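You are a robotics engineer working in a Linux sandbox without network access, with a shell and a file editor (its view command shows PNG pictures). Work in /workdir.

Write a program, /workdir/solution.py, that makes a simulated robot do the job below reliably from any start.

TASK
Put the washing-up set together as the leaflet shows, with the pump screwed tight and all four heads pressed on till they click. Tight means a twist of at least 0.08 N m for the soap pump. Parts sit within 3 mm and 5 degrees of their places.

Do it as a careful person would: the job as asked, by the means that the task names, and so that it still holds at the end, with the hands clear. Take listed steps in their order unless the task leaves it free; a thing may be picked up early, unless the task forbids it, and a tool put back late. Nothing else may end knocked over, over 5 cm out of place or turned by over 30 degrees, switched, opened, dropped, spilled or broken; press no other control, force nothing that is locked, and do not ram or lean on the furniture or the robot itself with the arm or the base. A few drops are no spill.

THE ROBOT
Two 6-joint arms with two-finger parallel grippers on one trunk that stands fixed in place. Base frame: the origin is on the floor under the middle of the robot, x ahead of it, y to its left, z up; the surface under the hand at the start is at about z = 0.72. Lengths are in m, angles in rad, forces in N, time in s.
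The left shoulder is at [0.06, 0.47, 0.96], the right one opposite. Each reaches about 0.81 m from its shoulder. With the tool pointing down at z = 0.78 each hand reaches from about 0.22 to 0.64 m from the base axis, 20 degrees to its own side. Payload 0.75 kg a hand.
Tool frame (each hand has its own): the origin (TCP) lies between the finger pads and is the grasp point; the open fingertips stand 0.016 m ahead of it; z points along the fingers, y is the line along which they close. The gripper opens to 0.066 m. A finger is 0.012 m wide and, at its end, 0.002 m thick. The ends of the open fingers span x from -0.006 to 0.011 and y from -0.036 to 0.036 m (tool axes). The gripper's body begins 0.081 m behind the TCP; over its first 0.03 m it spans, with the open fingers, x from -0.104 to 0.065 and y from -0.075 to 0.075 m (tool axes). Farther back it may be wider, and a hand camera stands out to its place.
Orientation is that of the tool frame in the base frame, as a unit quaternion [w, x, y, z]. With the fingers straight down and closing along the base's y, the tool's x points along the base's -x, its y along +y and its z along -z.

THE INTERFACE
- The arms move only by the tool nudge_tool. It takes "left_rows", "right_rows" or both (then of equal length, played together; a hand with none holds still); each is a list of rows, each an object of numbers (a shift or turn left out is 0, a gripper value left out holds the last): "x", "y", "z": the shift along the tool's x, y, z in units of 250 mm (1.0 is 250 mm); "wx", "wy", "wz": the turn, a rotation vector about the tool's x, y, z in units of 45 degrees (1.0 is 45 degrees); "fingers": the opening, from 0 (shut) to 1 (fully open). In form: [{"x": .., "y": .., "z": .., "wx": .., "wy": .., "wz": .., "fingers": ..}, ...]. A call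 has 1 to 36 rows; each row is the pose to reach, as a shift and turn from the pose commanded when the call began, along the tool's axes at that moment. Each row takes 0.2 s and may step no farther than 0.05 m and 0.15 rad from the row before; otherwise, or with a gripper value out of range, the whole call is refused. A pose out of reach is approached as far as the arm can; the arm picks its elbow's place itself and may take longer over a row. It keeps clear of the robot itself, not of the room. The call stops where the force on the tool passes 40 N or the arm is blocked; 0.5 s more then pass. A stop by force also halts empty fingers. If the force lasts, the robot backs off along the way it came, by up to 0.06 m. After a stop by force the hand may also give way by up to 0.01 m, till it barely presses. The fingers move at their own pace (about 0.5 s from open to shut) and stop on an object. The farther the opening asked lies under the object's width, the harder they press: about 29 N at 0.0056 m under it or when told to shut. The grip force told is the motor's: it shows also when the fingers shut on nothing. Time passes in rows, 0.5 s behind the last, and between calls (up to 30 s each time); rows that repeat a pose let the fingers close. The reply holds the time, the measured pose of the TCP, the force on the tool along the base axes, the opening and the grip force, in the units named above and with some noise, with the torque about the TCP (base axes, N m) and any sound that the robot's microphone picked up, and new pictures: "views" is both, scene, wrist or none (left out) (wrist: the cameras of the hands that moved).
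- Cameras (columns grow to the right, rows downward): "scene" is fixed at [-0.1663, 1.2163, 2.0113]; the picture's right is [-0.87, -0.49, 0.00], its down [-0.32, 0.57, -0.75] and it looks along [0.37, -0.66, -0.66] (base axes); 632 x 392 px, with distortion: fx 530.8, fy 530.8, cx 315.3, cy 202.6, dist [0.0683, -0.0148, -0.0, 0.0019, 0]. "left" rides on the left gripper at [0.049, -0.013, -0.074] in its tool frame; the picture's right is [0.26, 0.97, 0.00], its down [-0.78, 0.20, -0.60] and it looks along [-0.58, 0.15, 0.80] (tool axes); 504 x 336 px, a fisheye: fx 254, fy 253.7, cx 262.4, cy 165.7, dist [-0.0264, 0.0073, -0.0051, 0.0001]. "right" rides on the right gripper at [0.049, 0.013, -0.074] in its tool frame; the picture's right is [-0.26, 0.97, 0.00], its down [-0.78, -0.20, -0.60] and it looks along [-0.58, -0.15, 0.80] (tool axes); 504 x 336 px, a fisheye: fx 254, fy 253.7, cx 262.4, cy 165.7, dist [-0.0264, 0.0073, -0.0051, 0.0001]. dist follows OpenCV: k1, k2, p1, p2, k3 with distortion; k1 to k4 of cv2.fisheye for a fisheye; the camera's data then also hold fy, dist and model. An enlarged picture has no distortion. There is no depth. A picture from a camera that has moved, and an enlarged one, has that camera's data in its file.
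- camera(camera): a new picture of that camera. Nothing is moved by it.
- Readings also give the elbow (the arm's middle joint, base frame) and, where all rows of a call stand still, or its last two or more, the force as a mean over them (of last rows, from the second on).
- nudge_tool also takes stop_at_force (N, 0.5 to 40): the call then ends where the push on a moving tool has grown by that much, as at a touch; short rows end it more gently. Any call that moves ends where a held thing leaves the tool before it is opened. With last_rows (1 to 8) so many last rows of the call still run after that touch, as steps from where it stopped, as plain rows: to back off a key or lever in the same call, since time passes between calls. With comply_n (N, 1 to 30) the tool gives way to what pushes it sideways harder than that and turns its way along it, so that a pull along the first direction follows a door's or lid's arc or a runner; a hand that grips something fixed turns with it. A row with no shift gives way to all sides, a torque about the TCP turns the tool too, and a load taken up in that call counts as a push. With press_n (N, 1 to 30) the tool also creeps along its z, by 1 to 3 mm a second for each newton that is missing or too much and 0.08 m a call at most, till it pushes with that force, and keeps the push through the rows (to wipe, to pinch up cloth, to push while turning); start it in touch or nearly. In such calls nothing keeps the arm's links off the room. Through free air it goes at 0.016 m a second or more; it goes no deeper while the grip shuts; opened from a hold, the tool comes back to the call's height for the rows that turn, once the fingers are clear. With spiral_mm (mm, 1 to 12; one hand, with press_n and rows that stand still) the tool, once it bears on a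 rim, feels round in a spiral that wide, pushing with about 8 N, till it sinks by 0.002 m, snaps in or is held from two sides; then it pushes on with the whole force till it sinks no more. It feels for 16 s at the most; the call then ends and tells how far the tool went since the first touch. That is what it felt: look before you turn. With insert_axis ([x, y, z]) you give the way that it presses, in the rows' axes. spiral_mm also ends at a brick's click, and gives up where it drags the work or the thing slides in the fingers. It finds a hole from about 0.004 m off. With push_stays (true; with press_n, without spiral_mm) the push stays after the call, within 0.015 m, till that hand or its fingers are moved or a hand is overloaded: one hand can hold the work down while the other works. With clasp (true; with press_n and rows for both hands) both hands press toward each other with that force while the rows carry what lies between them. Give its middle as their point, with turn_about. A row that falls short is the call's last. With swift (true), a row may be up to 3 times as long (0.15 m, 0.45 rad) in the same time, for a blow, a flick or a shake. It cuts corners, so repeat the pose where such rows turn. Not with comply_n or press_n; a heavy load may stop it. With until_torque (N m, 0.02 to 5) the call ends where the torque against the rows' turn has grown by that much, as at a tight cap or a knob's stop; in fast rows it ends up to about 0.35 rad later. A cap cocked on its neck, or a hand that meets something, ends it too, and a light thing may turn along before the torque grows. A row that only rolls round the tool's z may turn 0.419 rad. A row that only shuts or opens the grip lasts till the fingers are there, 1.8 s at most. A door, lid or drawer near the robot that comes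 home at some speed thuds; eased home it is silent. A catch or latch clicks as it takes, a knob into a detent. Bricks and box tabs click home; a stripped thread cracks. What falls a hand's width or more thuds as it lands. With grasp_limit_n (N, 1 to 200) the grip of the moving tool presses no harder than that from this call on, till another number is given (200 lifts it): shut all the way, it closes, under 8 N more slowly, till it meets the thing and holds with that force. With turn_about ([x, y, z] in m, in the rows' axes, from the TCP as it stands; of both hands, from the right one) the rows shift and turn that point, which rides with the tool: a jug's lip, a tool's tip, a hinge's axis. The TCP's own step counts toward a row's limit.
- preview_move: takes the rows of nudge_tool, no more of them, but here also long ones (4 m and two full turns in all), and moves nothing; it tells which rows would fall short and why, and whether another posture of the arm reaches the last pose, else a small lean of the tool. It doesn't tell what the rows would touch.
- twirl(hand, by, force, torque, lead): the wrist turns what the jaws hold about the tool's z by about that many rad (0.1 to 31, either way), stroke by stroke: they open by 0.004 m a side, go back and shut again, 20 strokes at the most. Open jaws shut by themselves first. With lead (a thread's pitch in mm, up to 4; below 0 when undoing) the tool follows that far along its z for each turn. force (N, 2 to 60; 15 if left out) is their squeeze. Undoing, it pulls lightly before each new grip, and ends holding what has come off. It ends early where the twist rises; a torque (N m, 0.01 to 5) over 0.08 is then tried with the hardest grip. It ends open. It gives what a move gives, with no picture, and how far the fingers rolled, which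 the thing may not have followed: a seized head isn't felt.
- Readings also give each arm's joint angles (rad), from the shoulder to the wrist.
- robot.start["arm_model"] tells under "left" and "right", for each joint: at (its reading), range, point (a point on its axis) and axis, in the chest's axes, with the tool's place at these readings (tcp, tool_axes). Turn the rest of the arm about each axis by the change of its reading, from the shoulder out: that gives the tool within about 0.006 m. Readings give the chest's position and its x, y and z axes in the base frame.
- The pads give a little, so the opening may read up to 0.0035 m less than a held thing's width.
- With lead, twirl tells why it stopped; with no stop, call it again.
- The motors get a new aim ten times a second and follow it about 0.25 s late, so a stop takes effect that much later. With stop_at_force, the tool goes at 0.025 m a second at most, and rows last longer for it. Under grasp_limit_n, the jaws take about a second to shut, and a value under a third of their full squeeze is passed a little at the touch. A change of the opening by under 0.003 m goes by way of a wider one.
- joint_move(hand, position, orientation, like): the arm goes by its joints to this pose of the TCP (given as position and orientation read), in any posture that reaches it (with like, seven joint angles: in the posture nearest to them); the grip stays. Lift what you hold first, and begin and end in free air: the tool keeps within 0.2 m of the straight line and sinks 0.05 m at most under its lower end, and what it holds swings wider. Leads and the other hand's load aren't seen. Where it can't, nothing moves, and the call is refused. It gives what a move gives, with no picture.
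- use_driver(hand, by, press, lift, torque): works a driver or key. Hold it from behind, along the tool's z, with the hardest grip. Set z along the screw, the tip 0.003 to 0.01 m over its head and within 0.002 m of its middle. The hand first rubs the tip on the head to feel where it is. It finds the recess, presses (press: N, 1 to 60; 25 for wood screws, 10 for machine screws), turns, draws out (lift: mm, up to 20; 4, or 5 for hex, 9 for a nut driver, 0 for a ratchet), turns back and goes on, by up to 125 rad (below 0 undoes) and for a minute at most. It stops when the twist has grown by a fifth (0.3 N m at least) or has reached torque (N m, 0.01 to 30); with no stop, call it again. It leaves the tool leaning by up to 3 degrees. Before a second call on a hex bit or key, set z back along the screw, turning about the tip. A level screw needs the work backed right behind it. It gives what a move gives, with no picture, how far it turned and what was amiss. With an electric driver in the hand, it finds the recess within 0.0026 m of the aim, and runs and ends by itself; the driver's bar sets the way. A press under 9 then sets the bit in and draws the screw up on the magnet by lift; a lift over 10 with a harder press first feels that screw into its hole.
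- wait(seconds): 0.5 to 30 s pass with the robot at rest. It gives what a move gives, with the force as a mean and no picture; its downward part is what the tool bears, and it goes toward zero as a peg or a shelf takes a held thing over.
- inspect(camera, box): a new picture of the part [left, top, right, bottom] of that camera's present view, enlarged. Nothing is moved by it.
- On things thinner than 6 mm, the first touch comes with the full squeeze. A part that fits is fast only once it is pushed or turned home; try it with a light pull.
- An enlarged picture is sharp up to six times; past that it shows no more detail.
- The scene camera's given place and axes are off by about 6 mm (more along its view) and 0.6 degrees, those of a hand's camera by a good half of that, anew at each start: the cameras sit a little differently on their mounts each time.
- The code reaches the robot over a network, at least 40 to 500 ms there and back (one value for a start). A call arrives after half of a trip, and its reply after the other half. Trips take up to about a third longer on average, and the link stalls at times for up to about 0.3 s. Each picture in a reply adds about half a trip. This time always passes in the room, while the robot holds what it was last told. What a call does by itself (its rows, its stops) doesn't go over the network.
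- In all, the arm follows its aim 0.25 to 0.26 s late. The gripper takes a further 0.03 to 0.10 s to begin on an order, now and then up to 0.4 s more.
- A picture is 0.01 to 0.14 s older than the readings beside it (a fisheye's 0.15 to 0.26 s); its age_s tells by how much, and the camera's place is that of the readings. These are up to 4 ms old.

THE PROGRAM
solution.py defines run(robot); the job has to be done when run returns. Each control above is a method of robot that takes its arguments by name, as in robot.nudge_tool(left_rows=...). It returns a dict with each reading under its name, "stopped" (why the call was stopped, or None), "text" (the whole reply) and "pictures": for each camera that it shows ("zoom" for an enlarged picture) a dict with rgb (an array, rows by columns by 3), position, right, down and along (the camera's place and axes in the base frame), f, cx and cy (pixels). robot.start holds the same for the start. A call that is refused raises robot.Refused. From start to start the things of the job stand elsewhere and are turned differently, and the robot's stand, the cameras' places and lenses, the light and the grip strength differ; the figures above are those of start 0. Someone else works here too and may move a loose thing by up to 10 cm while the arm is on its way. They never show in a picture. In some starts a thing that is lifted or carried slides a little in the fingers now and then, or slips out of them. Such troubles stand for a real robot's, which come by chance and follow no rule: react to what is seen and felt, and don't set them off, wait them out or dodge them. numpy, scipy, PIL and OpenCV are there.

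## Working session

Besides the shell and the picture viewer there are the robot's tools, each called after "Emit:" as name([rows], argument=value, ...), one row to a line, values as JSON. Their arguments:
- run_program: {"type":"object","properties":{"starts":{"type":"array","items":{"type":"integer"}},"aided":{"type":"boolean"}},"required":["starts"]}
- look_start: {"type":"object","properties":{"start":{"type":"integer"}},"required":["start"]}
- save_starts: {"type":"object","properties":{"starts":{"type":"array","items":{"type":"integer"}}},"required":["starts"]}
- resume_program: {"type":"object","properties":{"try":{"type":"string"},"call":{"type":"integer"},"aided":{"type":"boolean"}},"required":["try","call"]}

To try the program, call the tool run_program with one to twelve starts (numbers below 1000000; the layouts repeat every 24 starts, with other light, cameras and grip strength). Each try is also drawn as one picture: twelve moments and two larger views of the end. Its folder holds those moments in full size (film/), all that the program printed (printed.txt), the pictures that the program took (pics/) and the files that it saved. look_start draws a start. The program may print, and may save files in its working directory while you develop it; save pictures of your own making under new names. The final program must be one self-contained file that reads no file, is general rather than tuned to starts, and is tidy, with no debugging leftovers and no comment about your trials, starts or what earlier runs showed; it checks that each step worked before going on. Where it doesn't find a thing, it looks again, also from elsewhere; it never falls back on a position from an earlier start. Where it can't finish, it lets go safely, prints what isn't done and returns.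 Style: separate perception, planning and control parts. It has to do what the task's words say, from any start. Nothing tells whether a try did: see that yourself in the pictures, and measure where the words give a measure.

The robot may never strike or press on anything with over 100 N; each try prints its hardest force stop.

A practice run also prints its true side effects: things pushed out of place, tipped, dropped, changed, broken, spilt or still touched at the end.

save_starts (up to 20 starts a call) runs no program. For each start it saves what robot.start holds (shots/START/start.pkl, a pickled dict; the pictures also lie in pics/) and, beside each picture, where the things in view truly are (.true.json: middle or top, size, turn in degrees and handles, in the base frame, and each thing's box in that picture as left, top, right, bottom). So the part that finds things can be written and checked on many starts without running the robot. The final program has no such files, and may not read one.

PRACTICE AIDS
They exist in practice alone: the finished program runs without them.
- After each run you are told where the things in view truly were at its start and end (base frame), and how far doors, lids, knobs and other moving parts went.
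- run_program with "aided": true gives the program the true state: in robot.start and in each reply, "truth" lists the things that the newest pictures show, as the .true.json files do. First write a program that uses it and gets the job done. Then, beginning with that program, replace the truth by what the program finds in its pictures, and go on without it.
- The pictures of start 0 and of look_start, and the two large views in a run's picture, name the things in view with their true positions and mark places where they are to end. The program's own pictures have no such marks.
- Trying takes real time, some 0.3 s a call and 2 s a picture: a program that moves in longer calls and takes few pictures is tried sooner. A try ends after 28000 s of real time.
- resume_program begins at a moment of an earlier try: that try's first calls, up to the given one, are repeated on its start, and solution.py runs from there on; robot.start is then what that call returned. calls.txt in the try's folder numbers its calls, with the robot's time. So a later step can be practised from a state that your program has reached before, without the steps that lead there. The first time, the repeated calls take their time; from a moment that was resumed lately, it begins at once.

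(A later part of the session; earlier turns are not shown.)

```bash
cd /workdir && cat src/a_geometry.py src/b_shape.py src/c_parts.py
```

```text
"""Assemble the washing-up set with two arms.

The file has five parts: geometry, models, perception, planning and control.
Poses are 4 x 4 matrices in the base frame; twists are (shift, rotation vector).
"""
import itertools
import re
from contextlib import suppress
from dataclasses import dataclass, replace
from functools import cached_property, lru_cache

import cv2
import numpy as np
from scipy.sparse.csgraph import dijkstra
from scipy.spatial import cKDTree
from scipy.spatial.transform import Rotation

# ======================================================================================
# Geometry
# ======================================================================================

MM = 0.001
DEG = np.pi / 180
UP = np.array([0.0, 0.0, 1.0])
norm = np.linalg.norm


def unit(v):
    v = np.asarray(v, float)
    return v / np.maximum(norm(v, axis=-1, keepdims=True), 1e-15)


def rot(vector):
    return Rotation.from_rotvec(vector).as_matrix()


def rot_vector(matrix):
    return Rotation.from_matrix(matrix).as_rotvec()


def axis_rot(axis, angle):
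    """Rotation about a coordinate axis; an array of angles gives a stack of matrices."""
    angle = np.asarray(angle, float)
    i, j = (axis + 1) % 3, (axis + 2) % 3
    matrix = np.zeros(angle.shape + (3, 3))
    matrix[..., axis, axis] = 1
    matrix[..., i, i] = matrix[..., j, j] = np.cos(angle)
    matrix[..., j, i] = np.sin(angle)
    matrix[..., i, j] = -matrix[..., j, i]
    return matrix


def rot_x(angle):
    return axis_rot(0, angle)


def rot_y(angle):
    return axis_rot(1, angle)


def rot_z(angle):
    return axis_rot(2, angle)


def rot_between(a, b):
    """The least rotation that takes direction a to direction b."""
    a, b = unit(a), unit(b)
    axis = np.cross(a, b)
    if norm(axis) < 1e-9:
        axis = np.cross(a, np.eye(3)[np.argmin(np.abs(a))])
    return rot(unit(axis) * angle_between(a, b))


def angle_between(a, b):
    return np.arccos(np.clip(np.sum(unit(a) * unit(b), axis=-1), -1, 1))


def wrap(angle, period=2 * np.pi):
    return (angle + period / 2) % period - period / 2


def pose(rotation=np.eye(3), place=(0, 0, 0)):
    rotation, place = np.asarray(rotation, float), np.asarray(place, float)
    matrix = np.zeros(np.broadcast_shapes(rotation.shape[:-2], place.shape[:-1]) + (4, 4))
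    matrix[..., :3, :3], matrix[..., :3, 3], matrix[..., 3, 3] = rotation, place, 1
    return matrix


def shift(x=0.0, y=0.0, z=0.0):
    return pose(place=(x, y, z))


def inverse(p):
    back = np.swapaxes(p[..., :3, :3], -1, -2)
    return pose(back, -(back @ p[..., :3, 3:])[..., 0])


def apply(p, points):
    return np.asarray(points) @ p[:3, :3].T + p[:3, 3]


def moved(p, twist):
    """The pose shifted, and turned about its own origin, along the base axes."""
    return pose(rot(twist[3:]) @ p[:3, :3], p[:3, 3] + twist[:3])


def twist_between(a, b):
    return np.r_[b[:3, 3] - a[:3, 3], rot_vector(b[:3, :3] @ a[:3, :3].T)]


def yaw_of(p):
    return np.arctan2(p[1, 0], p[0, 0])


def circle_about(centre, radius):
    """Eight points on a level circle."""
    return centre + radius * rot_z(np.arange(8) * np.pi / 4)[:, 0]


def skew(v):
    return np.array([[0, -v[2], v[1]], [v[2], 0, -v[0]], [-v[1], v[0], 0]])


def carry_twist(origin, to):
    """Matrix that restates a twist about one point as a twist about another."""
    matrix = np.eye(6)
    matrix[:3, 3:] = -skew(np.asarray(to) - origin)
    return matrix


# ======================================================================================
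# Models: the shapes of the parts and of the hands
# ======================================================================================

def ring(z, half_x, half_y=None, radius=None, centre=(0, 0), steps=8):
    """A level rounded rectangle (a circle if only half_x is given); measures in mm."""
    half_y = half_x if half_y is None else half_y
    radius = half_x - 0.002 if radius is None else radius
    points = []
    for quarter, (sx, sy) in enumerate(((1, 1), (-1, 1), (-1, -1), (1, -1))):
        for a in (quarter + np.linspace(0, 1, steps + 1)) * np.pi / 2:
            points.append((centre[0] + sx * (half_x - radius) + radius * np.cos(a),
                           centre[1] + sy * (half_y - radius) + radius * np.sin(a), z))
    return np.array(points) * MM


def frame(z, x0, x1, y0, y1):
    """A level rectangle; measures in mm."""
    return np.array([(x1, y1, z), (x0, y1, z), (x0, y0, z), (x1, y0, z)]) * MM


def turned(*profile, centre=(0, 0)):
    """Rings of a turned piece from (radius, height) pairs; a word sets the colour."""
    return [p if isinstance(p, str) else ring(p[1], p[0], centre=centre) for p in profile]


def block(colour, x0, x1, y0, y1, z0, z1):
    return [colour, frame(z0, x0, x1, y0, y1), frame(z1, x0, x1, y0, y1)]


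class Shape:
    """A surface skinned over rings, with the edges that a camera can see on it.

    Each piece is a list of rings, with colour names between them, closed at both ends.
    """

    CREASE = np.cos(40 * DEG)

    def __init__(self, *pieces, spacing=2 * MM):
        quads, colours, edges = [], [], []
        for piece in pieces:
            self._skin(piece, quads, colours, edges)
        self.quads, self.colours = np.array(quads), np.array(colours)
        cross = np.cross(self.quads[:, 2] - self.quads[:, 0], self.quads[:, 3] - self.quads[:, 1])
        self.normals, self.areas = unit(cross), norm(cross, axis=1) / 2
        self._sample_edges(edges, spacing)
        real = self.areas > 1e-10
        self.quads, self.colours = self.quads[real], self.colours[real]
        self.normals, self.areas = self.normals[real], self.areas[real]
        self.corners = np.unique(self.quads.reshape(-1, 3).round(6), axis=0)
        self.middle = (self.corners.min(axis=0) + self.corners.max(axis=0)) / 2
        self.radius = norm(self.corners - self.middle, axis=1).max()

    @staticmethod
    def _skin(piece, quads, colours, edges):
        rings, bands = [], []
        for item in piece:
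            if isinstance(item, str):
                colour = item
            else:
                rings.append(item)
                bands.append(colour)
        rings = np.array(rings)
        rings = rings[:, norm(rings - np.roll(rings, -1, axis=1), axis=2).max(axis=0) > 1e-5]
        ends = np.broadcast_to(rings[[0, -1]].mean(axis=1, keepdims=True), (2,) + rings.shape[1:])
        rings = np.concatenate([ends[:1], rings, ends[1:]])
        count = rings.shape[1]
        for level, band in enumerate(bands + [colour]):
            low, high = rings[level], rings[level + 1]
            for k in range(count):
                here, after = len(quads), (k + 1) % count
                quads.append((low[k], low[after], high[after], high[k]))
                colours.append(band)
                edges.append((low[after], high[after], here, here - k + after))
                if level:
                    edges.append((low[k], low[after], here, here - count))

    def _sample_edges(self, edges, spacing):
        start, end, one, other = map(np.array, zip(*edges))
        length = norm(end - start, axis=1)
        bend = np.sum(self.normals[one] * self.normals[other], axis=1)
        marked = (bend < self.CREASE) | (self.colours[one] != self.colours[other])
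        keep = np.flatnonzero((length > 5e-5) & (marked | (np.abs(bend) < 0.9999)))
        counts = np.maximum(1, np.round(length[keep] / spacing + 0.01)).astype(int)
        index = np.repeat(keep, counts)
        along = np.concatenate([(np.arange(n) + 0.5) / n for n in counts])[:, None]
        self.edge_points = start[index] * (1 - along) + end[index] * along
        self.edge_steps = (end - start)[index] / np.repeat(counts, counts)[:, None]
        self.edge_normals = np.stack([self.normals[one[index]], self.normals[other[index]]])
        self.edge_colours = np.stack([self.colours[one[index]], self.colours[other[index]]])
        self.edge_marked = marked[index]
        self.edge_sharp = ~np.isin(self.edge_colours, ("bristle", "cut")).any(axis=0)

    def edges_facing(self, eye):
        """Indices of the edge points on outlines and creases as seen from eye."""
        front = np.sum(self.edge_normals * (eye - self.edge_points), axis=2) > 0
        return np.flatnonzero((front[0] != front[1]) | (self.edge_marked & front[0]))

    def hides(self, eye, points, slack=0.4 * MM):
        """Which of the points lie behind this surface as seen from eye."""
        hidden = np.zeros(len(points), bool)
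        rays = points - eye
        near = norm(np.cross(unit(rays), self.middle - eye), axis=1) < self.radius
        if not near.any():
            return hidden
        height = np.sum(self.normals * (eye - self.quads[:, 0]), axis=1)
        front = height > 0
        quads = (self.quads[front] - eye).astype(np.float32)
        rays = rays[near].astype(np.float32)
        inside = rays @ self.normals[front].T.astype(np.float32) < -(height[front] + slack)
        for k in range(4):
            side = np.cross(quads[:, k], quads[:, (k + 1) % 4] - quads[:, k])
            inside &= rays @ side.T <= 0
        hidden[near] = inside.any(axis=1)
        return hidden

    def scatter(self, count):
        """Points spread over the surface, with their normals and colours."""
        share = (np.arange(count) + 0.5) / count * self.areas.sum()
        index = np.searchsorted(np.cumsum(self.areas), share)
        s, t = ((np.arange(count)[:, None] * [0.7548776662, 0.5698402910]) % 1).T[..., None]
        q = self.quads[index]
        points = (q[:, 0] * (1 - s) + q[:, 1] * s) * (1 - t) + (q[:, 3] * (1 - s) + q[:, 2] * s) * t
        return points, self.normals[index], self.colours[index]

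    @cached_property
    def spots(self):
        return self.scatter(400)


TABLE = 0.72
BOARD_THICKNESS = 9 * MM
SOCKETS = {"teal": (-65, 45), "orange": (0, 45), "purple": (65, 45)}
SLOTS = (-11, 28)
COLLAR_EDGE = 76 * MM                           # from the end of the pump's tube
TABLE_BACK, TABLE_HALF_WIDTH = 0.33, 0.6        # from midway between the boards, as is the leaflet
LEAFLET_FOOT, LEAFLET_HALF_WIDTH, LEAFLET_SLOPE = 0.132, 0.215, 1.6
BASE_FRONT, BASE_TOP = 0.19, 0.835              # the robot's own base
LOOKS = {                                       # warmth, tint, brightness, roughness: means and deviations
    "table": ((0.24, -0.07, 0.1, -4.7), (0.13, 0.03, 0.18, 0.6)),
    "beech": ((0.31, -0.01, 0.0, -4.4), (0.17, 0.04, 0.33, 0.8)),
    "walnut": ((0.19, 0.04, 0.0, -4.3), (0.18, 0.03, 0.20, 0.6)),
    "stone": ((-0.14, -0.04, 0.0, -4.2), (0.08, 0.03, 0.36, 0.8)),
    "white": ((0.02, -0.04, 0.1, -4.0), (0.11, 0.04, 0.32, 0.8)),
    "black": ((0.04, -0.03, -0.7, -3.1), (0.18, 0.04, 0.45, 0.7)),
    "chrome": ((0.07, -0.03, 0.0, -2.9), (0.13, 0.035, 0.40, 0.6)),
    "tube": ((-0.06, -0.03, 0.5, -3.6), (0.08, 0.03, 0.28, 1.0)),
    "bristle": ((0.13, -0.06, -0.1, -2.7), (0.13, 0.045, 0.37, 0.35)),
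    "wood": ((0.63, -0.09, 0.0, -3.3), (0.12, 0.04, 0.40, 0.8)),
    "blue": ((-0.56, -0.23, 0.0, -3.9), (0.14, 0.05, 0.40, 0.8)),
    "green": ((0.03, -0.55, -0.3, -3.5), (0.12, 0.15, 0.35, 0.8)),
    "mint": ((-0.03, -0.25, 0.1, -4.0), (0.16, 0.06, 0.40, 0.9)),
    "pink": ((0.13, 0.38, 0.1, -4.0), (0.14, 0.06, 0.40, 0.8)),
    "yellow": ((0.61, -0.33, 0.2, -3.8), (0.15, 0.05, 0.40, 0.8)),
    "teal": ((-0.26, -0.48, -0.1, -3.1), (0.17, 0.15, 0.40, 0.7)),
    "orange": ((0.88, 0.00, -0.1, -3.0), (0.26, 0.08, 0.40, 0.7)),
    "purple": ((-0.10, 0.39, -0.1, -3.1), (0.14, 0.15, 0.40, 0.7)),
}
GROUND = {"table": 4, "beech": 1, "walnut": 1}


def rounded_box(colour, half_x, half_y, radius, height, fillet):
    insets = [(fillet * (1 - np.cos(a)), fillet * (1 - np.sin(a))) for a in np.linspace(0, np.pi / 2, 4)]
    insets += [(height - z, d) for z, d in reversed(insets)]
    return [colour] + [ring(z, half_x - d, half_y - d, radius - d + 0.01, steps=3) for z, d in insets]


def stand_shape():
    slab = ["stone", ring(2.5, 100, 70, 14.3), ring(20, 99.9, 69.9, 14.3),
            ring(20, 68.85, 30.9, 0.01, (0, -27)), ring(11.9, 68.85, 30.9, 0.01, (0, -27))]
    return Shape(slab, *[turned("stone", (13.45, 20), (13.55, 55.3), (10.8, 55.3), (10.4, 20), centre=at)
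                         for at in SOCKETS.values()])


def holder_shape():
    box = ["white"] + [ring(z, 68 - d, 30 - d, 4 - d, steps=4)
                       for z, d in ((0, 0), (61.6, 0), (61.6, 2.5), (3.8, 2.5))]
    ribs = [block("white", *sorted((x + a * 2, x + a * 3.6)), *sorted((b * 27.5, b * 25.3)), 3.8, 61)
            for x in SLOTS for a in (-1, 1) for b in (-1, 1)]
    return Shape(box, *ribs)


def divider_shape():
    half = [(26.4, 0), (26.4, 59), (12.8, 59), (11, 78)]
    outline = half + [(-x, z) for x, z in reversed(half)]
    return Shape(["green"] + [np.array([(x, y, z) for x, z in outline]) * MM for y in (1.5, -1.5)])


def dispenser_shape():
    neck = [ring(z, r, steps=3) for r, z in ((11.9, 88), (11.9, 101), (8.2, 101), (8.2, 70))]
    return Shape(rounded_box("mint", 24, 24, 8.7, 88, 2.8) + neck)


def pump_shape():
    return Shape(turned("tube", (3, 0), (3, 89), "chrome", (12.9, 89), (12.9, 76), (15.3, 76),
                        (15.3, 92.2), (14.2, 93.3), (3.4, 93.3), (3.4, 115)))


def pump_head_shape():
    return Shape(turned("black", (10.1, 0), (10.1, 11), (11, 12), (11, 19), (10, 20)),
                 block("black", -3.7, 3.7, -31.8, -10.3, 14, 20), spacing=1 * MM)


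def handle_shape(colour):
    return Shape(turned("wood", (9, 0), (9, 78), colour, (9, 100), (4.9, 100), (4.9, 110), (3.9, 111)))


def board_shape(colour, *fittings):
    return Shape([colour, ring(0, 140, 130, 15), ring(9, 140, 130, 15)], *fittings, spacing=4 * MM)


@dataclass
class Pinch:
    """A place to pinch a part at; measures in mm and degrees."""
    height: float
    width: float
    angles: tuple                   # from where the fingers may come: 0 is from the top, 180 from below
    turn: float = 0                 # of the closing line, from the part's y
    x: float = 0
    y: float = 0
    cost: float = 0
    firm: bool = True               # good enough for fitting the part
    sink: float = 0                 # how much farther the fingertips then go, to touch what a flat part lies on


@dataclass(eq=False)
class Part:
    """A thing on the table. Its frame has the origin under its foot and z upward."""
    name: str
    shape: Shape
    fold: int                       # it looks the same this often in a turn about z; 0 if round
    rests: tuple = ((0, 0),)        # the (tilt, spin) in degrees that it can lie in, the best first
    pinches: tuple = ()
    clarity: float = 0.4            # the least share of its edges that a picture of it shows
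    reversible: bool = False        # it looks the same upside down
    topples: tuple = ()             # more (tilt, spin), from which it falls onto its foot when it is let go
    look_alikes: tuple = ()         # ways to turn it over that leave its outer outline about the same

    @cached_property
    def symmetries(self):
        return pose(rot_z(np.linspace(0, 2 * np.pi, self.fold or 24, endpoint=False)))

    @cached_property
    def cloud(self):
        return self.shape.scatter(int(self.shape.areas.sum() / (1.4 * MM) ** 2))[0]

    @property
    def spots(self):
        return self.shape.spots

    @cached_property
    def telling_colours(self):
        return set(self.shape.colours) - {"wood", "tube"}

    @cached_property
    def telling_points(self):
        points, _, colours = self.spots
        return points[np.isin(colours, list(self.telling_colours))]

    @cached_property
    def mark(self):
        return self.telling_points.mean(axis=0)

    @cached_property
    def mark_size(self):
        return np.sqrt(self.telling_points.var(axis=0).mean())

    def nearest_like(self, goal, at):
        """Of the poses that look the same as the goal, the one that is least turned from this one."""
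        if not self.fold:
            return pose(rot_between(at[:3, 2], goal[:3, 2]) @ at[:3, :3], goal[:3, 3])
        return max(goal @ self.symmetries, key=lambda like: np.sum(like[:3, :3] * at[:3, :3]))

    def distance_beside(self, at, points):
        """How far points lie beside the rectangle under the upright part."""
        beyond = np.abs(apply(inverse(at), points)[..., :2]) - self.shape.corners.max(axis=0)[:2]
        return norm(np.maximum(beyond, 0), axis=-1)

    def turned_over(self, at, about_x, about_z=0, pivot_height=None):
        """The pose after a turn, in degrees, about the part's middle or the point of its axis so many mm up."""
        pivot = self.shape.middle if pivot_height is None else UP * pivot_height * MM
        return at @ pose(rot_x(about_x * DEG) @ rot_z(about_z * DEG), pivot) @ shift(*-pivot)

    def resting(self, rest, yaw, spot, floor=TABLE):
        """The pose in which it lies on the floor with its mark over the spot."""
        rotation = rot_z(yaw) @ rot_x(rest[0] * DEG) @ rot_z(rest[1] * DEG)
        place = np.r_[spot[:2] - (rotation @ self.mark)[:2], floor - (self.shape.corners @ rotation[2]).min()]
        return pose(rotation, place)


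def sponge_block(colour):
    pinches = [Pinch(z, width, angles, turn, cost=cost, firm=z > 50) for width, turn in ((46, 0), (29, 90))
               for z, angles, cost in ((72, (0, 130), 0), (55, (0, 180), 0.1), (30, (0, 180), 0.1), (13, (50, 180), 0))]
    return Part(f"{colour} block", Shape(rounded_box(colour, 14.5, 23, 4, 85, 4)), 2,
                ((0, 0), (90, 90), (90, 0)), pinches, clarity=0.6, reversible=True)


def brush_head(colour, lying_tilt, pinches, *top):
    shape = Shape(turned(colour, (5.2, 12), (5.2, 1.5), (7, 0), (12, 0), (12, 20), *top))
    return Part(f"{colour} head", shape, 0, ((0, 0), (lying_tilt, 0), (180, 0)),
                [*pinches, Pinch(10, 24, (90, 180), cost=0.2)], clarity=0.5)


STAND = Part("stand", stand_shape(), 1, pinches=[Pinch(38, 27, (0, 60), turn, y=45) for turn in range(0, 360, 15)])
HOLDER = Part("holder", holder_shape(), 1, ((0, 0), (90, 0), (90, 180), (180, 0)), [
    Pinch(46, 60, (-70, 70)), *[Pinch(46, 60, (-70, 70), 0, x, cost=0.7, firm=False) for x in (-35, 35)],
    *[Pinch(51, 2.5, (-50, 50), 90, x, cost=1.5, firm=False) for x in (-66.7, 66.7)],
    Pinch(15, 60, (110, 250), cost=1, firm=False)],
    look_alikes=tuple(itertools.product((0, 90, 180, 270), (0, 180))))
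DIVIDERS = [Part(f"divider {n}", divider_shape(), 2, ((90, 0), (0, 0)), [
    Pinch(67, 3, (0, 90)), Pinch(45, 3, (0, 180), cost=0.3), Pinch(25, 3, (60, 180), cost=0.3),
    Pinch(28, 52.8, (50, 130), 90, y=5.5, cost=1, firm=False, sink=6)], clarity=0.5) for n in (1, 2)]
DISPENSER = Part("dispenser", dispenser_shape(), 4, ((0, 0), (90, 0)), [
    Pinch(73, 48, (0, 110)), Pinch(45, 48, (0, 180), cost=0.1), Pinch(28, 48, (50, 180), cost=0.2)],
    clarity=0.48, look_alikes=((0, 0), (180, 0, 44)))
PUMP = Part("pump", pump_shape(), 0, ((90, 0), (80, 0)), [
    Pinch(85, 31, (0, 150)), Pinch(104, 7, (0, 100), cost=0.6, firm=False),
    Pinch(62, 6, (80, 150), cost=0.3, firm=False), Pinch(22, 6, (60, 180), cost=2, firm=False)])
PUMP_HEAD = Part("pump head", pump_head_shape(), 1, ((0, 0), (30, 0), (180, 0), (90, 77), (90, -77)), [
    Pinch(12, 21.5, (-180, 170), 90), Pinch(16, 43, (-180, 170), y=-10.4, cost=1, firm=False),
    *[Pinch(12, 21.5, (-180, 170), 90 + skew, cost=abs(skew) / 60, firm=False) for skew in (-35, -20, 20, 35)]],
    topples=((65, 0), (87, 0), (28, 90), (28, -90)))
BLOCKS = {colour: sponge_block(colour) for colour in ("blue", "pink")}
HANDLES = {colour: Part(f"{colour} handle", handle_shape(colour), 0, ((0, 0), (90, 0)), [
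    Pinch(86, 18, (0, 120)), Pinch(55, 18, (0, 180), cost=0.2)], clarity=0.55) for colour in SOCKETS}
HEADS = {
    "teal": brush_head("teal", 90, [Pinch(38, 36, (0, 180)), Pinch(54, 36, (0, 180), cost=0.2)],
                       (2, 20), (2, 25), "bristle", (17.6, 25), (17.6, 67), (2.2, 67), "teal", (2.2, 70)),
    "orange": brush_head("orange", 85, [Pinch(30, 42, (0, 180))], (20, 25), (20, 31), "bristle", (23, 51)),
    "purple": brush_head("purple", 90, [Pinch(36, 38, (0, 180)), Pinch(50, 38, (0, 180), cost=0.2)],
                         "yellow", (14, 20), (19, 24), (19, 58), (17.9, 62), (15, 64.9), (11, 66)),
}
BEECH = Part("beech board", board_shape(
    "beech", *[block("beech", x + a, x + a + 6, -120, -20, 9, 20.5) for x in (-105, -45) for a in (-8.1, 2.1)],
    turned("beech", (10.9, 9), (10.9, 59), (3.7, 59), (3.7, 9), centre=(100, -95))), 1)
WALNUT = Part("walnut board", board_shape(
    "walnut", *[turned("walnut", (14.8, 9), (14.8, 34), (10.6, 34), (10.6, 9), centre=(95, y)) for y in (-80, 0, 80)]), 1)
LOOSE = [DISPENSER, *BLOCKS.values(), *DIVIDERS, HOLDER, HANDLES["teal"], HANDLES["purple"], HEADS["purple"],
         HANDLES["orange"], HEADS["teal"], HEADS["orange"], PUMP_HEAD, PUMP]       # the easiest to tell apart first
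THINGS = [STAND, WALNUT, BEECH, *LOOSE]
THICKNESSES = {BEECH: BOARD_THICKNESS, WALNUT: BOARD_THICKNESS, STAND: 20 * MM}


@dataclass(eq=False)
class Seat:
    """Where a part belongs on another; measures in mm and degrees."""
    part: Part
    on: Part
    place: tuple
    ledges: tuple                   # the heights over its place at which it can catch on the way down
    play: float                     # how far off it may come in
    turn: float = 0
    joint: str = "loose"            # or "click" or "screw"
    proud: float = 0                # how far over its place it rests till it is pressed or screwed home

    @property
    def hover(self):
        return (self.ledges[0] + 20) * MM

    @property
    def roomy(self):
        """Whether the part can stand in its seat and yet be too far from its place."""
        return self.joint == "loose" and self.play > 2


LEAFLET = [
    Seat(HOLDER, STAND, (0, -27, 12), (8,), 0.9),
    *[Seat(divider, HOLDER, (x, 0, 3.8), (58,), 0.5, 90) for divider, x in zip(DIVIDERS, SLOTS)],
    Seat(DISPENSER, HOLDER, (-39, 0, 3.8), (78, 58), 2.5),
    Seat(PUMP, DISPENSER, (0, 0, 13.6), (87, 12), 0.8, joint="screw", proud=9),
    Seat(PUMP_HEAD, PUMP, (0, 0, 105), (10,), 0.8, joint="click", proud=5),
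    Seat(BLOCKS["blue"], HOLDER, (47.5, 0, 3.8), (78, 58), 2.5),
    Seat(BLOCKS["pink"], HOLDER, (8.5, 0, 3.8), (88, 78, 58), 2.5),
    *[Seat(HANDLES[colour], STAND, (*at, 20), (35,), 1.5) for colour, at in SOCKETS.items()],
    *[Seat(HEADS[colour], HANDLES[colour], (0, 0, 100), (11,), 1.5, joint="click", proud=5) for colour in SOCKETS]]
SEATS = {seat.part: seat for seat in LEAFLET}
```

```bash
cd /workdir && cat src/d_arm.py src/e_belief.py src/f_vision.py
```

```text
FULL_OPENING = 66 * MM
PINCH_POINT = np.array([3.0, 0, 12]) * MM      # where the fingertips bear on a part, in the tool frame
FINGER_SECTIONS = (                            # z, x from, x to, inner y, outer y
    (-68, -17, 19, 7, 24), (-54, -22, 24, 6.3, 24.5), (-44, -22, 28, 5.4, 24.5), (-33, -18.5, 19, 4.4, 22.5),
    (-22, -14.75, 15.95, 3.4, 18.1), (16, -1.75, 8.3, 0, 1.35))


def finger_rings(sign, gap=0):
    return [frame(z, x0, x1, *sorted((sign * (inner + gap / 2), sign * (outer + gap / 2))))
            for z, x0, x1, inner, outer in FINGER_SECTIONS]


FINGERS = {sign: Shape(["finger"] + finger_rings(sign)) for sign in (-1, 1)}
OPEN_FINGERTIPS = Shape(*[["cut", rings[-2], "finger", rings[-1]]
                          for rings in (finger_rings(sign, FULL_OPENING / MM) for sign in (-1, 1))], spacing=1 * MM)


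class ArmModel:
    """The nominal build of one arm: its joints, its hand and its camera."""

    UPPER_ARM = np.array([0.06, 0.0, 0.3])
    FOREARM = 0.3
    HAND = 0.1997
    LOW = np.array([-2.0, -0.33, 0.38, -2.7, 0.2, -2.95])
    HIGH = np.array([2.4, 1.2, 3.0, 2.7, 2.15, 2.95])
    STIFFNESS = np.array([200, 260, 230, 100, 90, 30])      # N m per rad
    PARKED = np.array([0.2, -0.15, 1.6, 0.0, 1.5, 0.0])

    def __init__(self, side, sign, camera_turn):
        self.side, self.sign = side, sign
        self.shoulder = np.array([0.06, -0.47 * sign, 0.96])
        self.mount = pose(rot(camera_turn), np.array([48.6, 12.85 * sign, -74.0]) * MM)
        self.tool, self.camera = f"{side} tool", f"{side} camera"
        self.body = Shape(block("hand", -14, 20, -75, 75, -92, -68), block("hand", -32, 32, -30, 30, -215, -92),
                          block("hand", 20, 66, 13 * sign - 11, 13 * sign + 11, -96, -76),
                          block("hand", -105, -32, -24, 24, -135, -80))
        self.body_points = self.body.scatter(170)[0]

    def steps(self, joints):
        """Each link's pose in the link before it, and the tool's in the last link."""
        q, s = np.moveaxis(np.asarray(joints), -1, 0), self.sign
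        return [pose(rot_z(s * q[0])), pose(rot_y(q[1])) @ shift(*self.UPPER_ARM),
                pose(rot_y(q[2])) @ shift(z=self.FOREARM), pose(rot_z(s * q[3])), pose(rot_y(q[4])),
                pose(rot_z(s * q[5])) @ shift(z=self.HAND)]

    def forward(self, joints):
        tool = shift(*self.shoulder)
        for step in self.steps(joints):
            tool = tool @ step
        return tool

    def jacobian(self, joints, point=np.zeros(3)):
        """How a point that rides with the tool moves with each joint."""
        tools = self.forward(joints + 1e-5 * np.eye(7, 6)) @ shift(*point)
        return (tools[:6, :3, 3] - tools[6, :3, 3]).T / 1e-5

    def solve(self, tool):
        """Joint angles for tool poses; a pose too far away gives a straight elbow."""
        wrist = tool[..., :3, 3] - self.HAND * tool[..., :3, 2] - self.shoulder
        upper, crook = norm(self.UPPER_ARM), np.arctan2(self.UPPER_ARM[0], self.UPPER_ARM[2])
        heading = np.arctan2(wrist[..., 1], wrist[..., 0])
        cosine = (np.sum(wrist ** 2, axis=-1) - upper ** 2 - self.FOREARM ** 2) / (2 * upper * self.FOREARM)
        bend = np.arccos(np.clip(cosine, -1, 1))
        lean = (np.arctan2(norm(wrist[..., :2], axis=-1), wrist[..., 2])
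                - np.arctan2(self.FOREARM * np.sin(bend), upper + self.FOREARM * np.cos(bend)))
        m = np.swapaxes(rot_z(heading) @ rot_y(lean + bend), -1, -2) @ tool[..., :3, :3]
        return np.stack([self.sign * heading, lean - crook, bend + crook,
                         self.sign * np.arctan2(m[..., 1, 2], m[..., 0, 2]), np.arccos(np.clip(m[..., 2, 2], -1, 1)),
                         self.sign * np.arctan2(m[..., 2, 1], -m[..., 2, 0])], axis=-1)

    def ease(self, joints):
        """How far the nearest joint stays from its limit; negative out of reach."""
        return np.minimum(joints - self.LOW, self.HIGH - joints).min(axis=-1)

    def hand_shapes(self, tool, opening):
        return [(FINGERS[s], tool @ shift(y=s * opening / 2)) for s in (-1, 1)] + [(self.body, tool)]


ARMS = {"left": ArmModel("left", -1, (-0.544, -0.419, 1.264)),
        "right": ArmModel("right", 1, (-0.4476, -0.5824, 1.759))}
OTHER = {"left": "right", "right": "left"}


# ======================================================================================
# Perception: what is where, and how sure that is
# ======================================================================================

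def spread(millimetres, degrees):
    """Covariance of a twist from its deviations (one for all axes or one for each)."""
    return np.diag(np.r_[np.ones(3) * millimetres * MM, np.ones(3) * degrees * DEG] ** 2)


def both(rotation):
    return np.kron(np.eye(2), rotation)


@dataclass
class Node:
    parent: str
    local: np.ndarray       # the estimated pose in the parent
    onward: np.ndarray      # a known pose that follows it, such as a joint's turn
    span: slice


class Belief:
    """A Kalman filter over a tree of poses: links, cameras and things."""

    def __init__(self):
        self.nodes = {}
        self.covariance = np.zeros((0, 0))

    def place(self, name, parent, local, covariance):
        """Add a pose, or start it afresh."""
        size = len(self.covariance)
        span = self.nodes[name].span if name in self.nodes else slice(size, size + 6)
        if span.start == size:
            self.covariance = np.pad(self.covariance, (0, 6))
        self.nodes[name] = Node(parent, local, np.eye(4), span)
        self.covariance[span], self.covariance[:, span] = 0, 0
        self.covariance[span, span] = covariance

    def pose(self, name):
        if name is None:
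            return np.eye(4)
        node = self.nodes[name]
        return self.pose(node.parent) @ node.local @ node.onward

    def _jacobian(self, name, about):
        jacobian = np.zeros((6, len(self.covariance)))
        while name is not None:
            node = self.nodes[name]
            above = self.pose(node.parent)
            jacobian[:, node.span] = carry_twist(apply(above, node.local[:3, 3]), about) @ both(above[:3, :3])
            name = node.parent
        return jacobian

    def _relative(self, name, other):
        about = self.pose(name)[:3, 3]
        return self._jacobian(name, about) - self._jacobian(other, about)

    def doubt(self, name, other):
        """Covariance of one pose as seen from another, along the base axes."""
        jacobian = self._relative(name, other)
        return jacobian @ self.covariance @ jacobian.T

    def measure(self, name, other, twist, information):
        """Take in that, seen from the other, a pose lies off its estimate by the twist."""
        jacobian = self._relative(name, other)
        shared = self.covariance @ jacobian.T
        gain = shared @ np.linalg.solve(np.eye(6) + information @ jacobian @ shared, information)
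        self.covariance -= gain @ shared.T
        self.covariance = (self.covariance + self.covariance.T) / 2
        change = gain @ twist
        for node in self.nodes.values():
            node.local = moved(node.local, change[node.span])

    def attach(self, name, parent):
        """From now on the pose rides with another parent."""
        node, above = self.nodes[name], self.pose(parent)
        change = np.eye(len(self.covariance))
        change[node.span] = both(above[:3, :3].T) @ self._relative(name, parent)
        node.local, node.parent = inverse(above) @ self.pose(name), parent
        self.covariance = change @ self.covariance @ change.T

    def loosen(self, name, covariance):
        """The pose may have moved by so much, along the base axes."""
        node = self.nodes[name]
        into = both(self.pose(node.parent)[:3, :3].T)
        self.covariance[node.span, node.span] += into @ covariance @ into.T

    def fade(self, name, kept, covariance):
        """Keep only a share of what is known about a small error that changes with posture."""
        node = self.nodes[name]
        node.local = moved(np.eye(4), kept * twist_between(np.eye(4), node.local))
        self.covariance[node.span] *= kept
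        self.covariance[:, node.span] *= kept
        self.covariance[node.span, node.span] += (1 - kept ** 2) * covariance


def camera_pose(picture):
    axes = np.array([picture["right"], picture["down"], picture["along"]]).T
    return pose(Rotation.from_matrix(axes).as_matrix(), picture["position"])


def blur(image, sigma):
    return cv2.GaussianBlur(image, (0, 0), sigma)


def sample(image, pixels, shrunk=1):
    """The values at an array of pixel places, in an image shrunk so many times; zero outside it."""
    flat = ((pixels.reshape(-1, pixels.shape[-2], 2) + 0.5) / shrunk - 0.5).astype(np.float32)
    values = cv2.remap(image, np.clip(flat, -2, 9999), None, cv2.INTER_LINEAR)
    return values.reshape(pixels.shape[:-1] + image.shape[2:])


def shrink(image, times):
    return image if times == 1 else cv2.resize(image, None, fx=1 / times, fy=1 / times, interpolation=cv2.INTER_AREA)


class View:
    """One enlarged picture, free of distortion, and where it was taken from."""

    CONTRAST = 0.025
    OPPONENTS = np.array([[1 / 3, 1 / 3, 1 / 3], [1.2, -1.2, 0], [0.5, 0.5, -1]], np.float32)
    HUES = np.array([[0.58, 0.23, -0.81], [0.81, -1.39, 0.58], [1 / 3, 1 / 3, 1 / 3]], np.float32)

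    def __init__(self, picture, at, hands, side=None, joints=None):
        self.rgb, self.focal = np.asarray(picture["rgb"]), picture["f"]
        self.centre = np.array([picture["cx"], picture["cy"]])
        self.size = np.array(self.rgb.shape[1::-1])
        self.pose, self.hands, self.side, self.joints = at, hands, side, joints
        self._maps = {}

    @property
    def eye(self):
        return self.pose[:3, 3]

    def project(self, points):
        """Pixel places and depths of points in the base frame."""
        local = (points - self.eye) @ self.pose[:3, :3]
        depth = np.maximum(local[..., 2:], 1e-4)
        return local[..., :2] / depth * self.focal + self.centre, depth

    def pixels_on_table(self, length):
        """About how long a length on the table looks."""
        return length * self.focal * max(-self.pose[2, 2], 0.5) / max(self.eye[2] - TABLE, 0.1)

    def frames(self, points):
        pixels = self.project(points)[0]
        return np.all((pixels > 3) & (pixels < self.size - 4), axis=-1)

    def shows(self, points, blockers):
        """Which points lie in the picture with neither a hand nor a blocker before them."""
        seen = self.frames(points)
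        seen[seen] = in_sight(self.eye, points[seen], self.hands + blockers)
        return seen

    @cached_property
    def edges(self):
        """Colour gradients in double-angle form, and their energy, relative to the brightness."""
        image = blur(self.rgb.astype(np.float32), 0.9)
        light = blur(image.mean(axis=2), 6) + 0.25 * image.mean() + 1
        channels = cv2.transform(image, self.OPPONENTS)
        gx, gy = (cv2.Sobel(channels, -1, *order, scale=1 / 8) for order in ((1, 0), (0, 1)))
        xx, yy, xy = (np.einsum("ijk,ijk->ij", a, b) / light ** 2 for a, b in ((gx, gx), (gy, gy), (gx, gy)))
        return np.dstack([xx - yy, 2 * xy, xx + yy]).astype(np.float32)

    def edges_at(self, pixels, width):
        """Edge directions smeared over so many pixels; a lone edge peaks near one."""
        shrunk = width / 1.5
        if width not in self._maps:
            directions = shrink(self.edges[..., :2] / (self.edges[..., 2:] + self.CONTRAST ** 2), shrunk)
            self._maps[width] = blur(directions, 1.5) * np.float32(np.hypot(1, shrunk))
        return sample(self._maps[width], pixels, shrunk)

    @cached_property
    def looks(self):
        """Warmth, tint, brightness against the surroundings and roughness, at a third of the size."""
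        logs = np.log(shrink(self.rgb.astype(np.float32), 3) + 4)
        warmth, tint, light = cv2.split(cv2.transform(logs, self.HUES))
        xx, xy, energy = cv2.split(blur(shrink(self.edges, 3), 1))
        scale = self.pixels_on_table(1 * MM)
        roughness = np.log(max(scale, 1) * np.maximum(energy - np.hypot(xx, xy), 1e-8)) / 2
        return np.dstack([warmth, tint, light - blur(light, 14 * scale), roughness])

    @cached_property
    def clutter(self):
        """Near one on strong edges and near zero on bare wood, at a third of the size."""
        return 1 - 1 / (1 + (shrink(self.edges[..., 2], 3) / (2 * self.CONTRAST) ** 2) ** 2)

    def _density(self, colour):
        mean, deviation = np.array(LOOKS[colour], np.float32)
        return (1 + np.sum(((self.looks - mean) / deviation) ** 2, axis=2) / 8) ** -6 / deviation.prod()

    def likeness(self, colour):
        """For each pixel the chance that it shows this colour rather than the table or a board."""
        if colour not in self._maps:
            ground = sum(weight * self._density(wood) for wood, weight in GROUND.items() if wood != colour) + 15
            self._maps[colour] = 1 - ground / (ground + self._density(colour))
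        return self._maps[colour]

    def uncovered(self, shapes):
        """A map that is one where none of the shapes shows, at a third of the size."""
        mask = np.ones(self.looks.shape[:2], np.float32)
        for shape, at in shapes:
            pixels, depth = self.project(apply(at, shape.corners))
            pixels = pixels[depth[:, 0] > 10 * MM]
            if len(pixels) > 2:
                cv2.fillConvexPoly(mask, cv2.convexHull((pixels / 3).astype(np.int32)), 0)
        return cv2.erode(mask, np.ones((3, 3)))

    def free_memory(self):
        self._maps.clear()
        vars(self).pop("edges", None)


def in_sight(eye, points, blockers):
    """Which points are hidden neither by the robot's own base nor by a blocker."""
    rays = points - eye
    seen = (eye[0] > BASE_FRONT) | ((BASE_FRONT - eye[0]) * rays[:, 2] > (BASE_TOP - eye[2]) * rays[:, 0])
    for shape, at in blockers:
        back = inverse(at)
        seen[seen] = ~shape.hides(apply(back, eye), apply(back, points[seen]))
    return seen


def colour_agreement(sights, shape, at, shifts=np.zeros((1, 3))):
    """How well the views show a shape's colours at a pose, after each of the shifts."""
    points, normals, colours = (values[::3] for values in shape.spots)
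    points, normals = apply(at, points), normals @ at[:3, :3].T
    found = {}
    for view, blockers in sights:
        seen = np.sum(normals * unit(view.eye - points), axis=1) > 0.3
        seen[seen] = view.shows(points[seen], [(shape, at)] + blockers)
        for colour in set(colours[seen]):
            pixels = view.project(points[seen & (colours == colour)] + shifts[:, None])[0]
            found.setdefault(colour, []).append(sample(view.likeness(colour), pixels, 3))
    found = [np.hstack(values) for values in found.values()]
    weights = np.sqrt([values.shape[1] for values in found])
    logs = sum((w * np.log(values.mean(axis=1) + 0.02) for w, values in zip(weights, found)), np.full(len(shifts), -2.0))
    return np.exp(logs / (weights.sum() + 0.5))


def doubled(normals):
    return np.stack([normals[:, 0] ** 2 - normals[:, 1] ** 2, 2 * normals[:, 0] * normals[:, 1]], axis=1)


class Outline:
    """The edges of a shape that one view shows when the shape is at about a given pose."""

    def __init__(self, view, shape, at, blockers, most=2000):
        self.view = view
        index = shape.edges_facing(apply(inverse(at), view.eye))
        index = index[shape.edge_sharp[index]]
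        stride = 1 + len(index) // most
        index = index[::stride]
        self.index = index[view.shows(apply(at, shape.edge_points[index]), [(shape, at)] + blockers)]
        self.points, self.steps = shape.edge_points[self.index], shape.edge_steps[self.index] * stride
        self.put(at)

    def put(self, at):
        """Project the edges at this pose, and work out how their pixels move with it."""
        view, points = self.view, apply(at, self.points)
        self.pixels, depth = view.project(points)
        along = view.project(points + self.steps @ at[:3, :3].T)[0] - self.pixels
        self.lengths, self.normals = norm(along, axis=1), unit(along)[:, ::-1] * [1, -1]
        slide = (view.focal * view.pose[:3, :2].T
                 - (self.pixels - view.centre)[..., None] * view.pose[:3, 2]) / depth[..., None]
        self.flow = np.concatenate([slide, np.cross((points - at[:3, 3])[:, None], slide)], axis=2)
        self.scale = view.focal / np.median(depth) if len(depth) else 1.0

    def score(self, twists, width, count=120):
        """How well the smeared edges of the picture agree after each of many small twists."""
        share = (np.arange(count) + 0.5) / count * self.lengths.sum()
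        some = np.searchsorted(np.cumsum(self.lengths), share)
        pixels = self.pixels[some] + (twists @ self.flow[some].reshape(-1, 6).T).reshape(len(twists), -1, 2)
        found = self.view.edges_at(pixels, width)
        return np.clip(np.einsum("ijk,jk->ij", found, doubled(self.normals[some])), -0.2, 1).mean(axis=1)

    def match(self, reach):
        """For each edge point the way along its normal to an edge of the picture, and a weight."""
        reach = int(max(reach, 0.8 * MM * self.scale))
        offsets = np.arange(-reach - 1, reach + 2.0)
        found = sample(self.view.edges, self.pixels[:, None] + self.normals[:, None] * offsets[:, None])
        strength = np.sqrt(np.maximum(np.einsum("ijk,ik->ij", found[..., :2], doubled(self.normals)), 0))
        before, here, after = strength[:, :-2], strength[:, 1:-1], strength[:, 2:]
        peak = (here > before) & (here >= after)
        way = offsets[1:-1] + np.where(peak, (before - after) / np.minimum(2 * (before - 2 * here + after), -1e-9), 0)
        weight = peak * here ** 2 / (here ** 2 + View.CONTRAST ** 2) * np.exp(-2 * (way / reach) ** 2)
        best = np.arange(len(way)), weight.argmax(axis=1)
        return way[best], weight[best]


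@dataclass
class Fit:
    pose: np.ndarray
    quality: float = 0.0                # the share of the expected edges that the pictures show
    twist: np.ndarray = None            # from the guess to where the pictures alone put it
    information: np.ndarray = None
    surprise: float = 0.0               # squared distance from the guess, in deviations
    length: float = 0.0                 # of the expected edges, in all the views


class Matcher:
    """Fits a shape to one or more views, starting from a guess with a covariance."""

    INDEPENDENT = 14        # an outline counts as no more than this many measurements

    def __init__(self, views, shape, guess, covariance, blockers=()):
        self.views, self.shape, self.blockers = views, shape, list(blockers)
        self.guess, self.covariance = guess, covariance + spread(0.02, 0.01)
        self.stiffness = np.linalg.inv(self.covariance)
        self.random = np.random.default_rng(0)

    def outlines(self, at):
        found = (Outline(view, self.shape, at, self.blockers) for view in self.views)
        return [outline for outline in found if outline.lengths.sum() > 25]

    def fit(self):
        outlines = self.outlines(self.guess)
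        if not outlines:
            return Fit(self.guess)
        fits = [self.refine(moved(self.guess, twist)) for twist in self._search(outlines)]
        return max(fits, key=lambda fit: fit.quality - 0.003 * fit.surprise)

    def _draw(self, covariance, count):
        return self.random.standard_normal((count, 6)) @ np.linalg.cholesky(covariance).T

    def _search(self, outlines):
        """A few distinct promising twists, from a swarm that narrows as the edges sharpen."""
        flow = np.concatenate([outline.flow for outline in outlines]).reshape(-1, 6)
        metric = flow.T @ flow / len(flow)
        unsure = np.sqrt(np.trace(metric @ self.covariance))
        swarm = np.vstack([np.zeros(6), self._draw(2 * self.covariance, 800)])
        for width in [w for w in (12, 6, 6, 3) if w < unsure / 1.5] + [3, 1.5, 1.5]:
            score = np.mean([outline.score(swarm, width) for outline in outlines], axis=0)
            score -= 0.003 * np.sum(swarm @ self.stiffness * swarm, axis=1)
            leaders = self._distinct(swarm[np.argsort(-score)[:200]], metric, width, 12)
            step = np.linalg.inv(3 * self.stiffness + metric / (0.6 * width) ** 2)
            swarm = np.repeat(leaders, 50, axis=0)
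            swarm = np.vstack([leaders, swarm + self._draw(step, len(swarm))])
        return self._distinct(np.vstack([leaders[:1], np.zeros(6), leaders]), metric, 3, 3)

    @staticmethod
    def _distinct(twists, metric, apart, count):
        chosen = []
        while len(twists) and len(chosen) < count:
            chosen.append(twists[0])
            away = twists - twists[0]
            twists = twists[np.sum(away @ metric * away, axis=1) > apart ** 2]
        return np.array(chosen)

    def refine(self, at):
        for reaches in ((7, 5, 5), (4, 3, 3)):
            outlines = self.outlines(at)
            if not outlines:
                return Fit(self.guess)
            for reach in reaches:
                information, pull, quality = self._equations(outlines, at, reach)
                away = twist_between(self.guess, at)
                at = moved(at, np.linalg.solve(information + self.stiffness, pull - self.stiffness @ away))
        twist = away + np.linalg.solve(information + 1e-4 * self.stiffness, pull)
        away = twist_between(self.guess, at)
        return Fit(at, quality, twist, self._tempered(information, at), away @ self.stiffness @ away,
                   sum(outline.lengths.sum() / outline.scale for outline in outlines))

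    def _equations(self, outlines, at, reach):
        information, pull, found, expected = np.zeros((6, 6)), np.zeros(6), 0.0, 0.0
        for outline in outlines:
            outline.put(at)
            way, weight = outline.match(reach)
            weight, length = weight * outline.lengths, outline.lengths.sum()
            found, expected = found + weight.sum(), expected + length
            variance = 0.4 ** 2 + (0.15 * MM * outline.scale) ** 2
            weight *= min(1 / 20, self.INDEPENDENT / length) / variance
            rows = np.einsum("ij,ijk->ik", outline.normals, outline.flow)
            information += rows.T @ (rows * weight[:, None])
            pull += rows.T @ (weight * way)
        return information, pull, found / expected

    def _tempered(self, information, at):
        """Apparent size tells little about distance, as the model's size is a little off."""
        sight = apply(at, self.shape.middle) - self.views[0].eye
        along = np.r_[sight * 0.3 * MM / self.shape.radius, np.zeros(3)]
        return np.linalg.solve(np.eye(6) + information @ np.outer(along, along), information)
```

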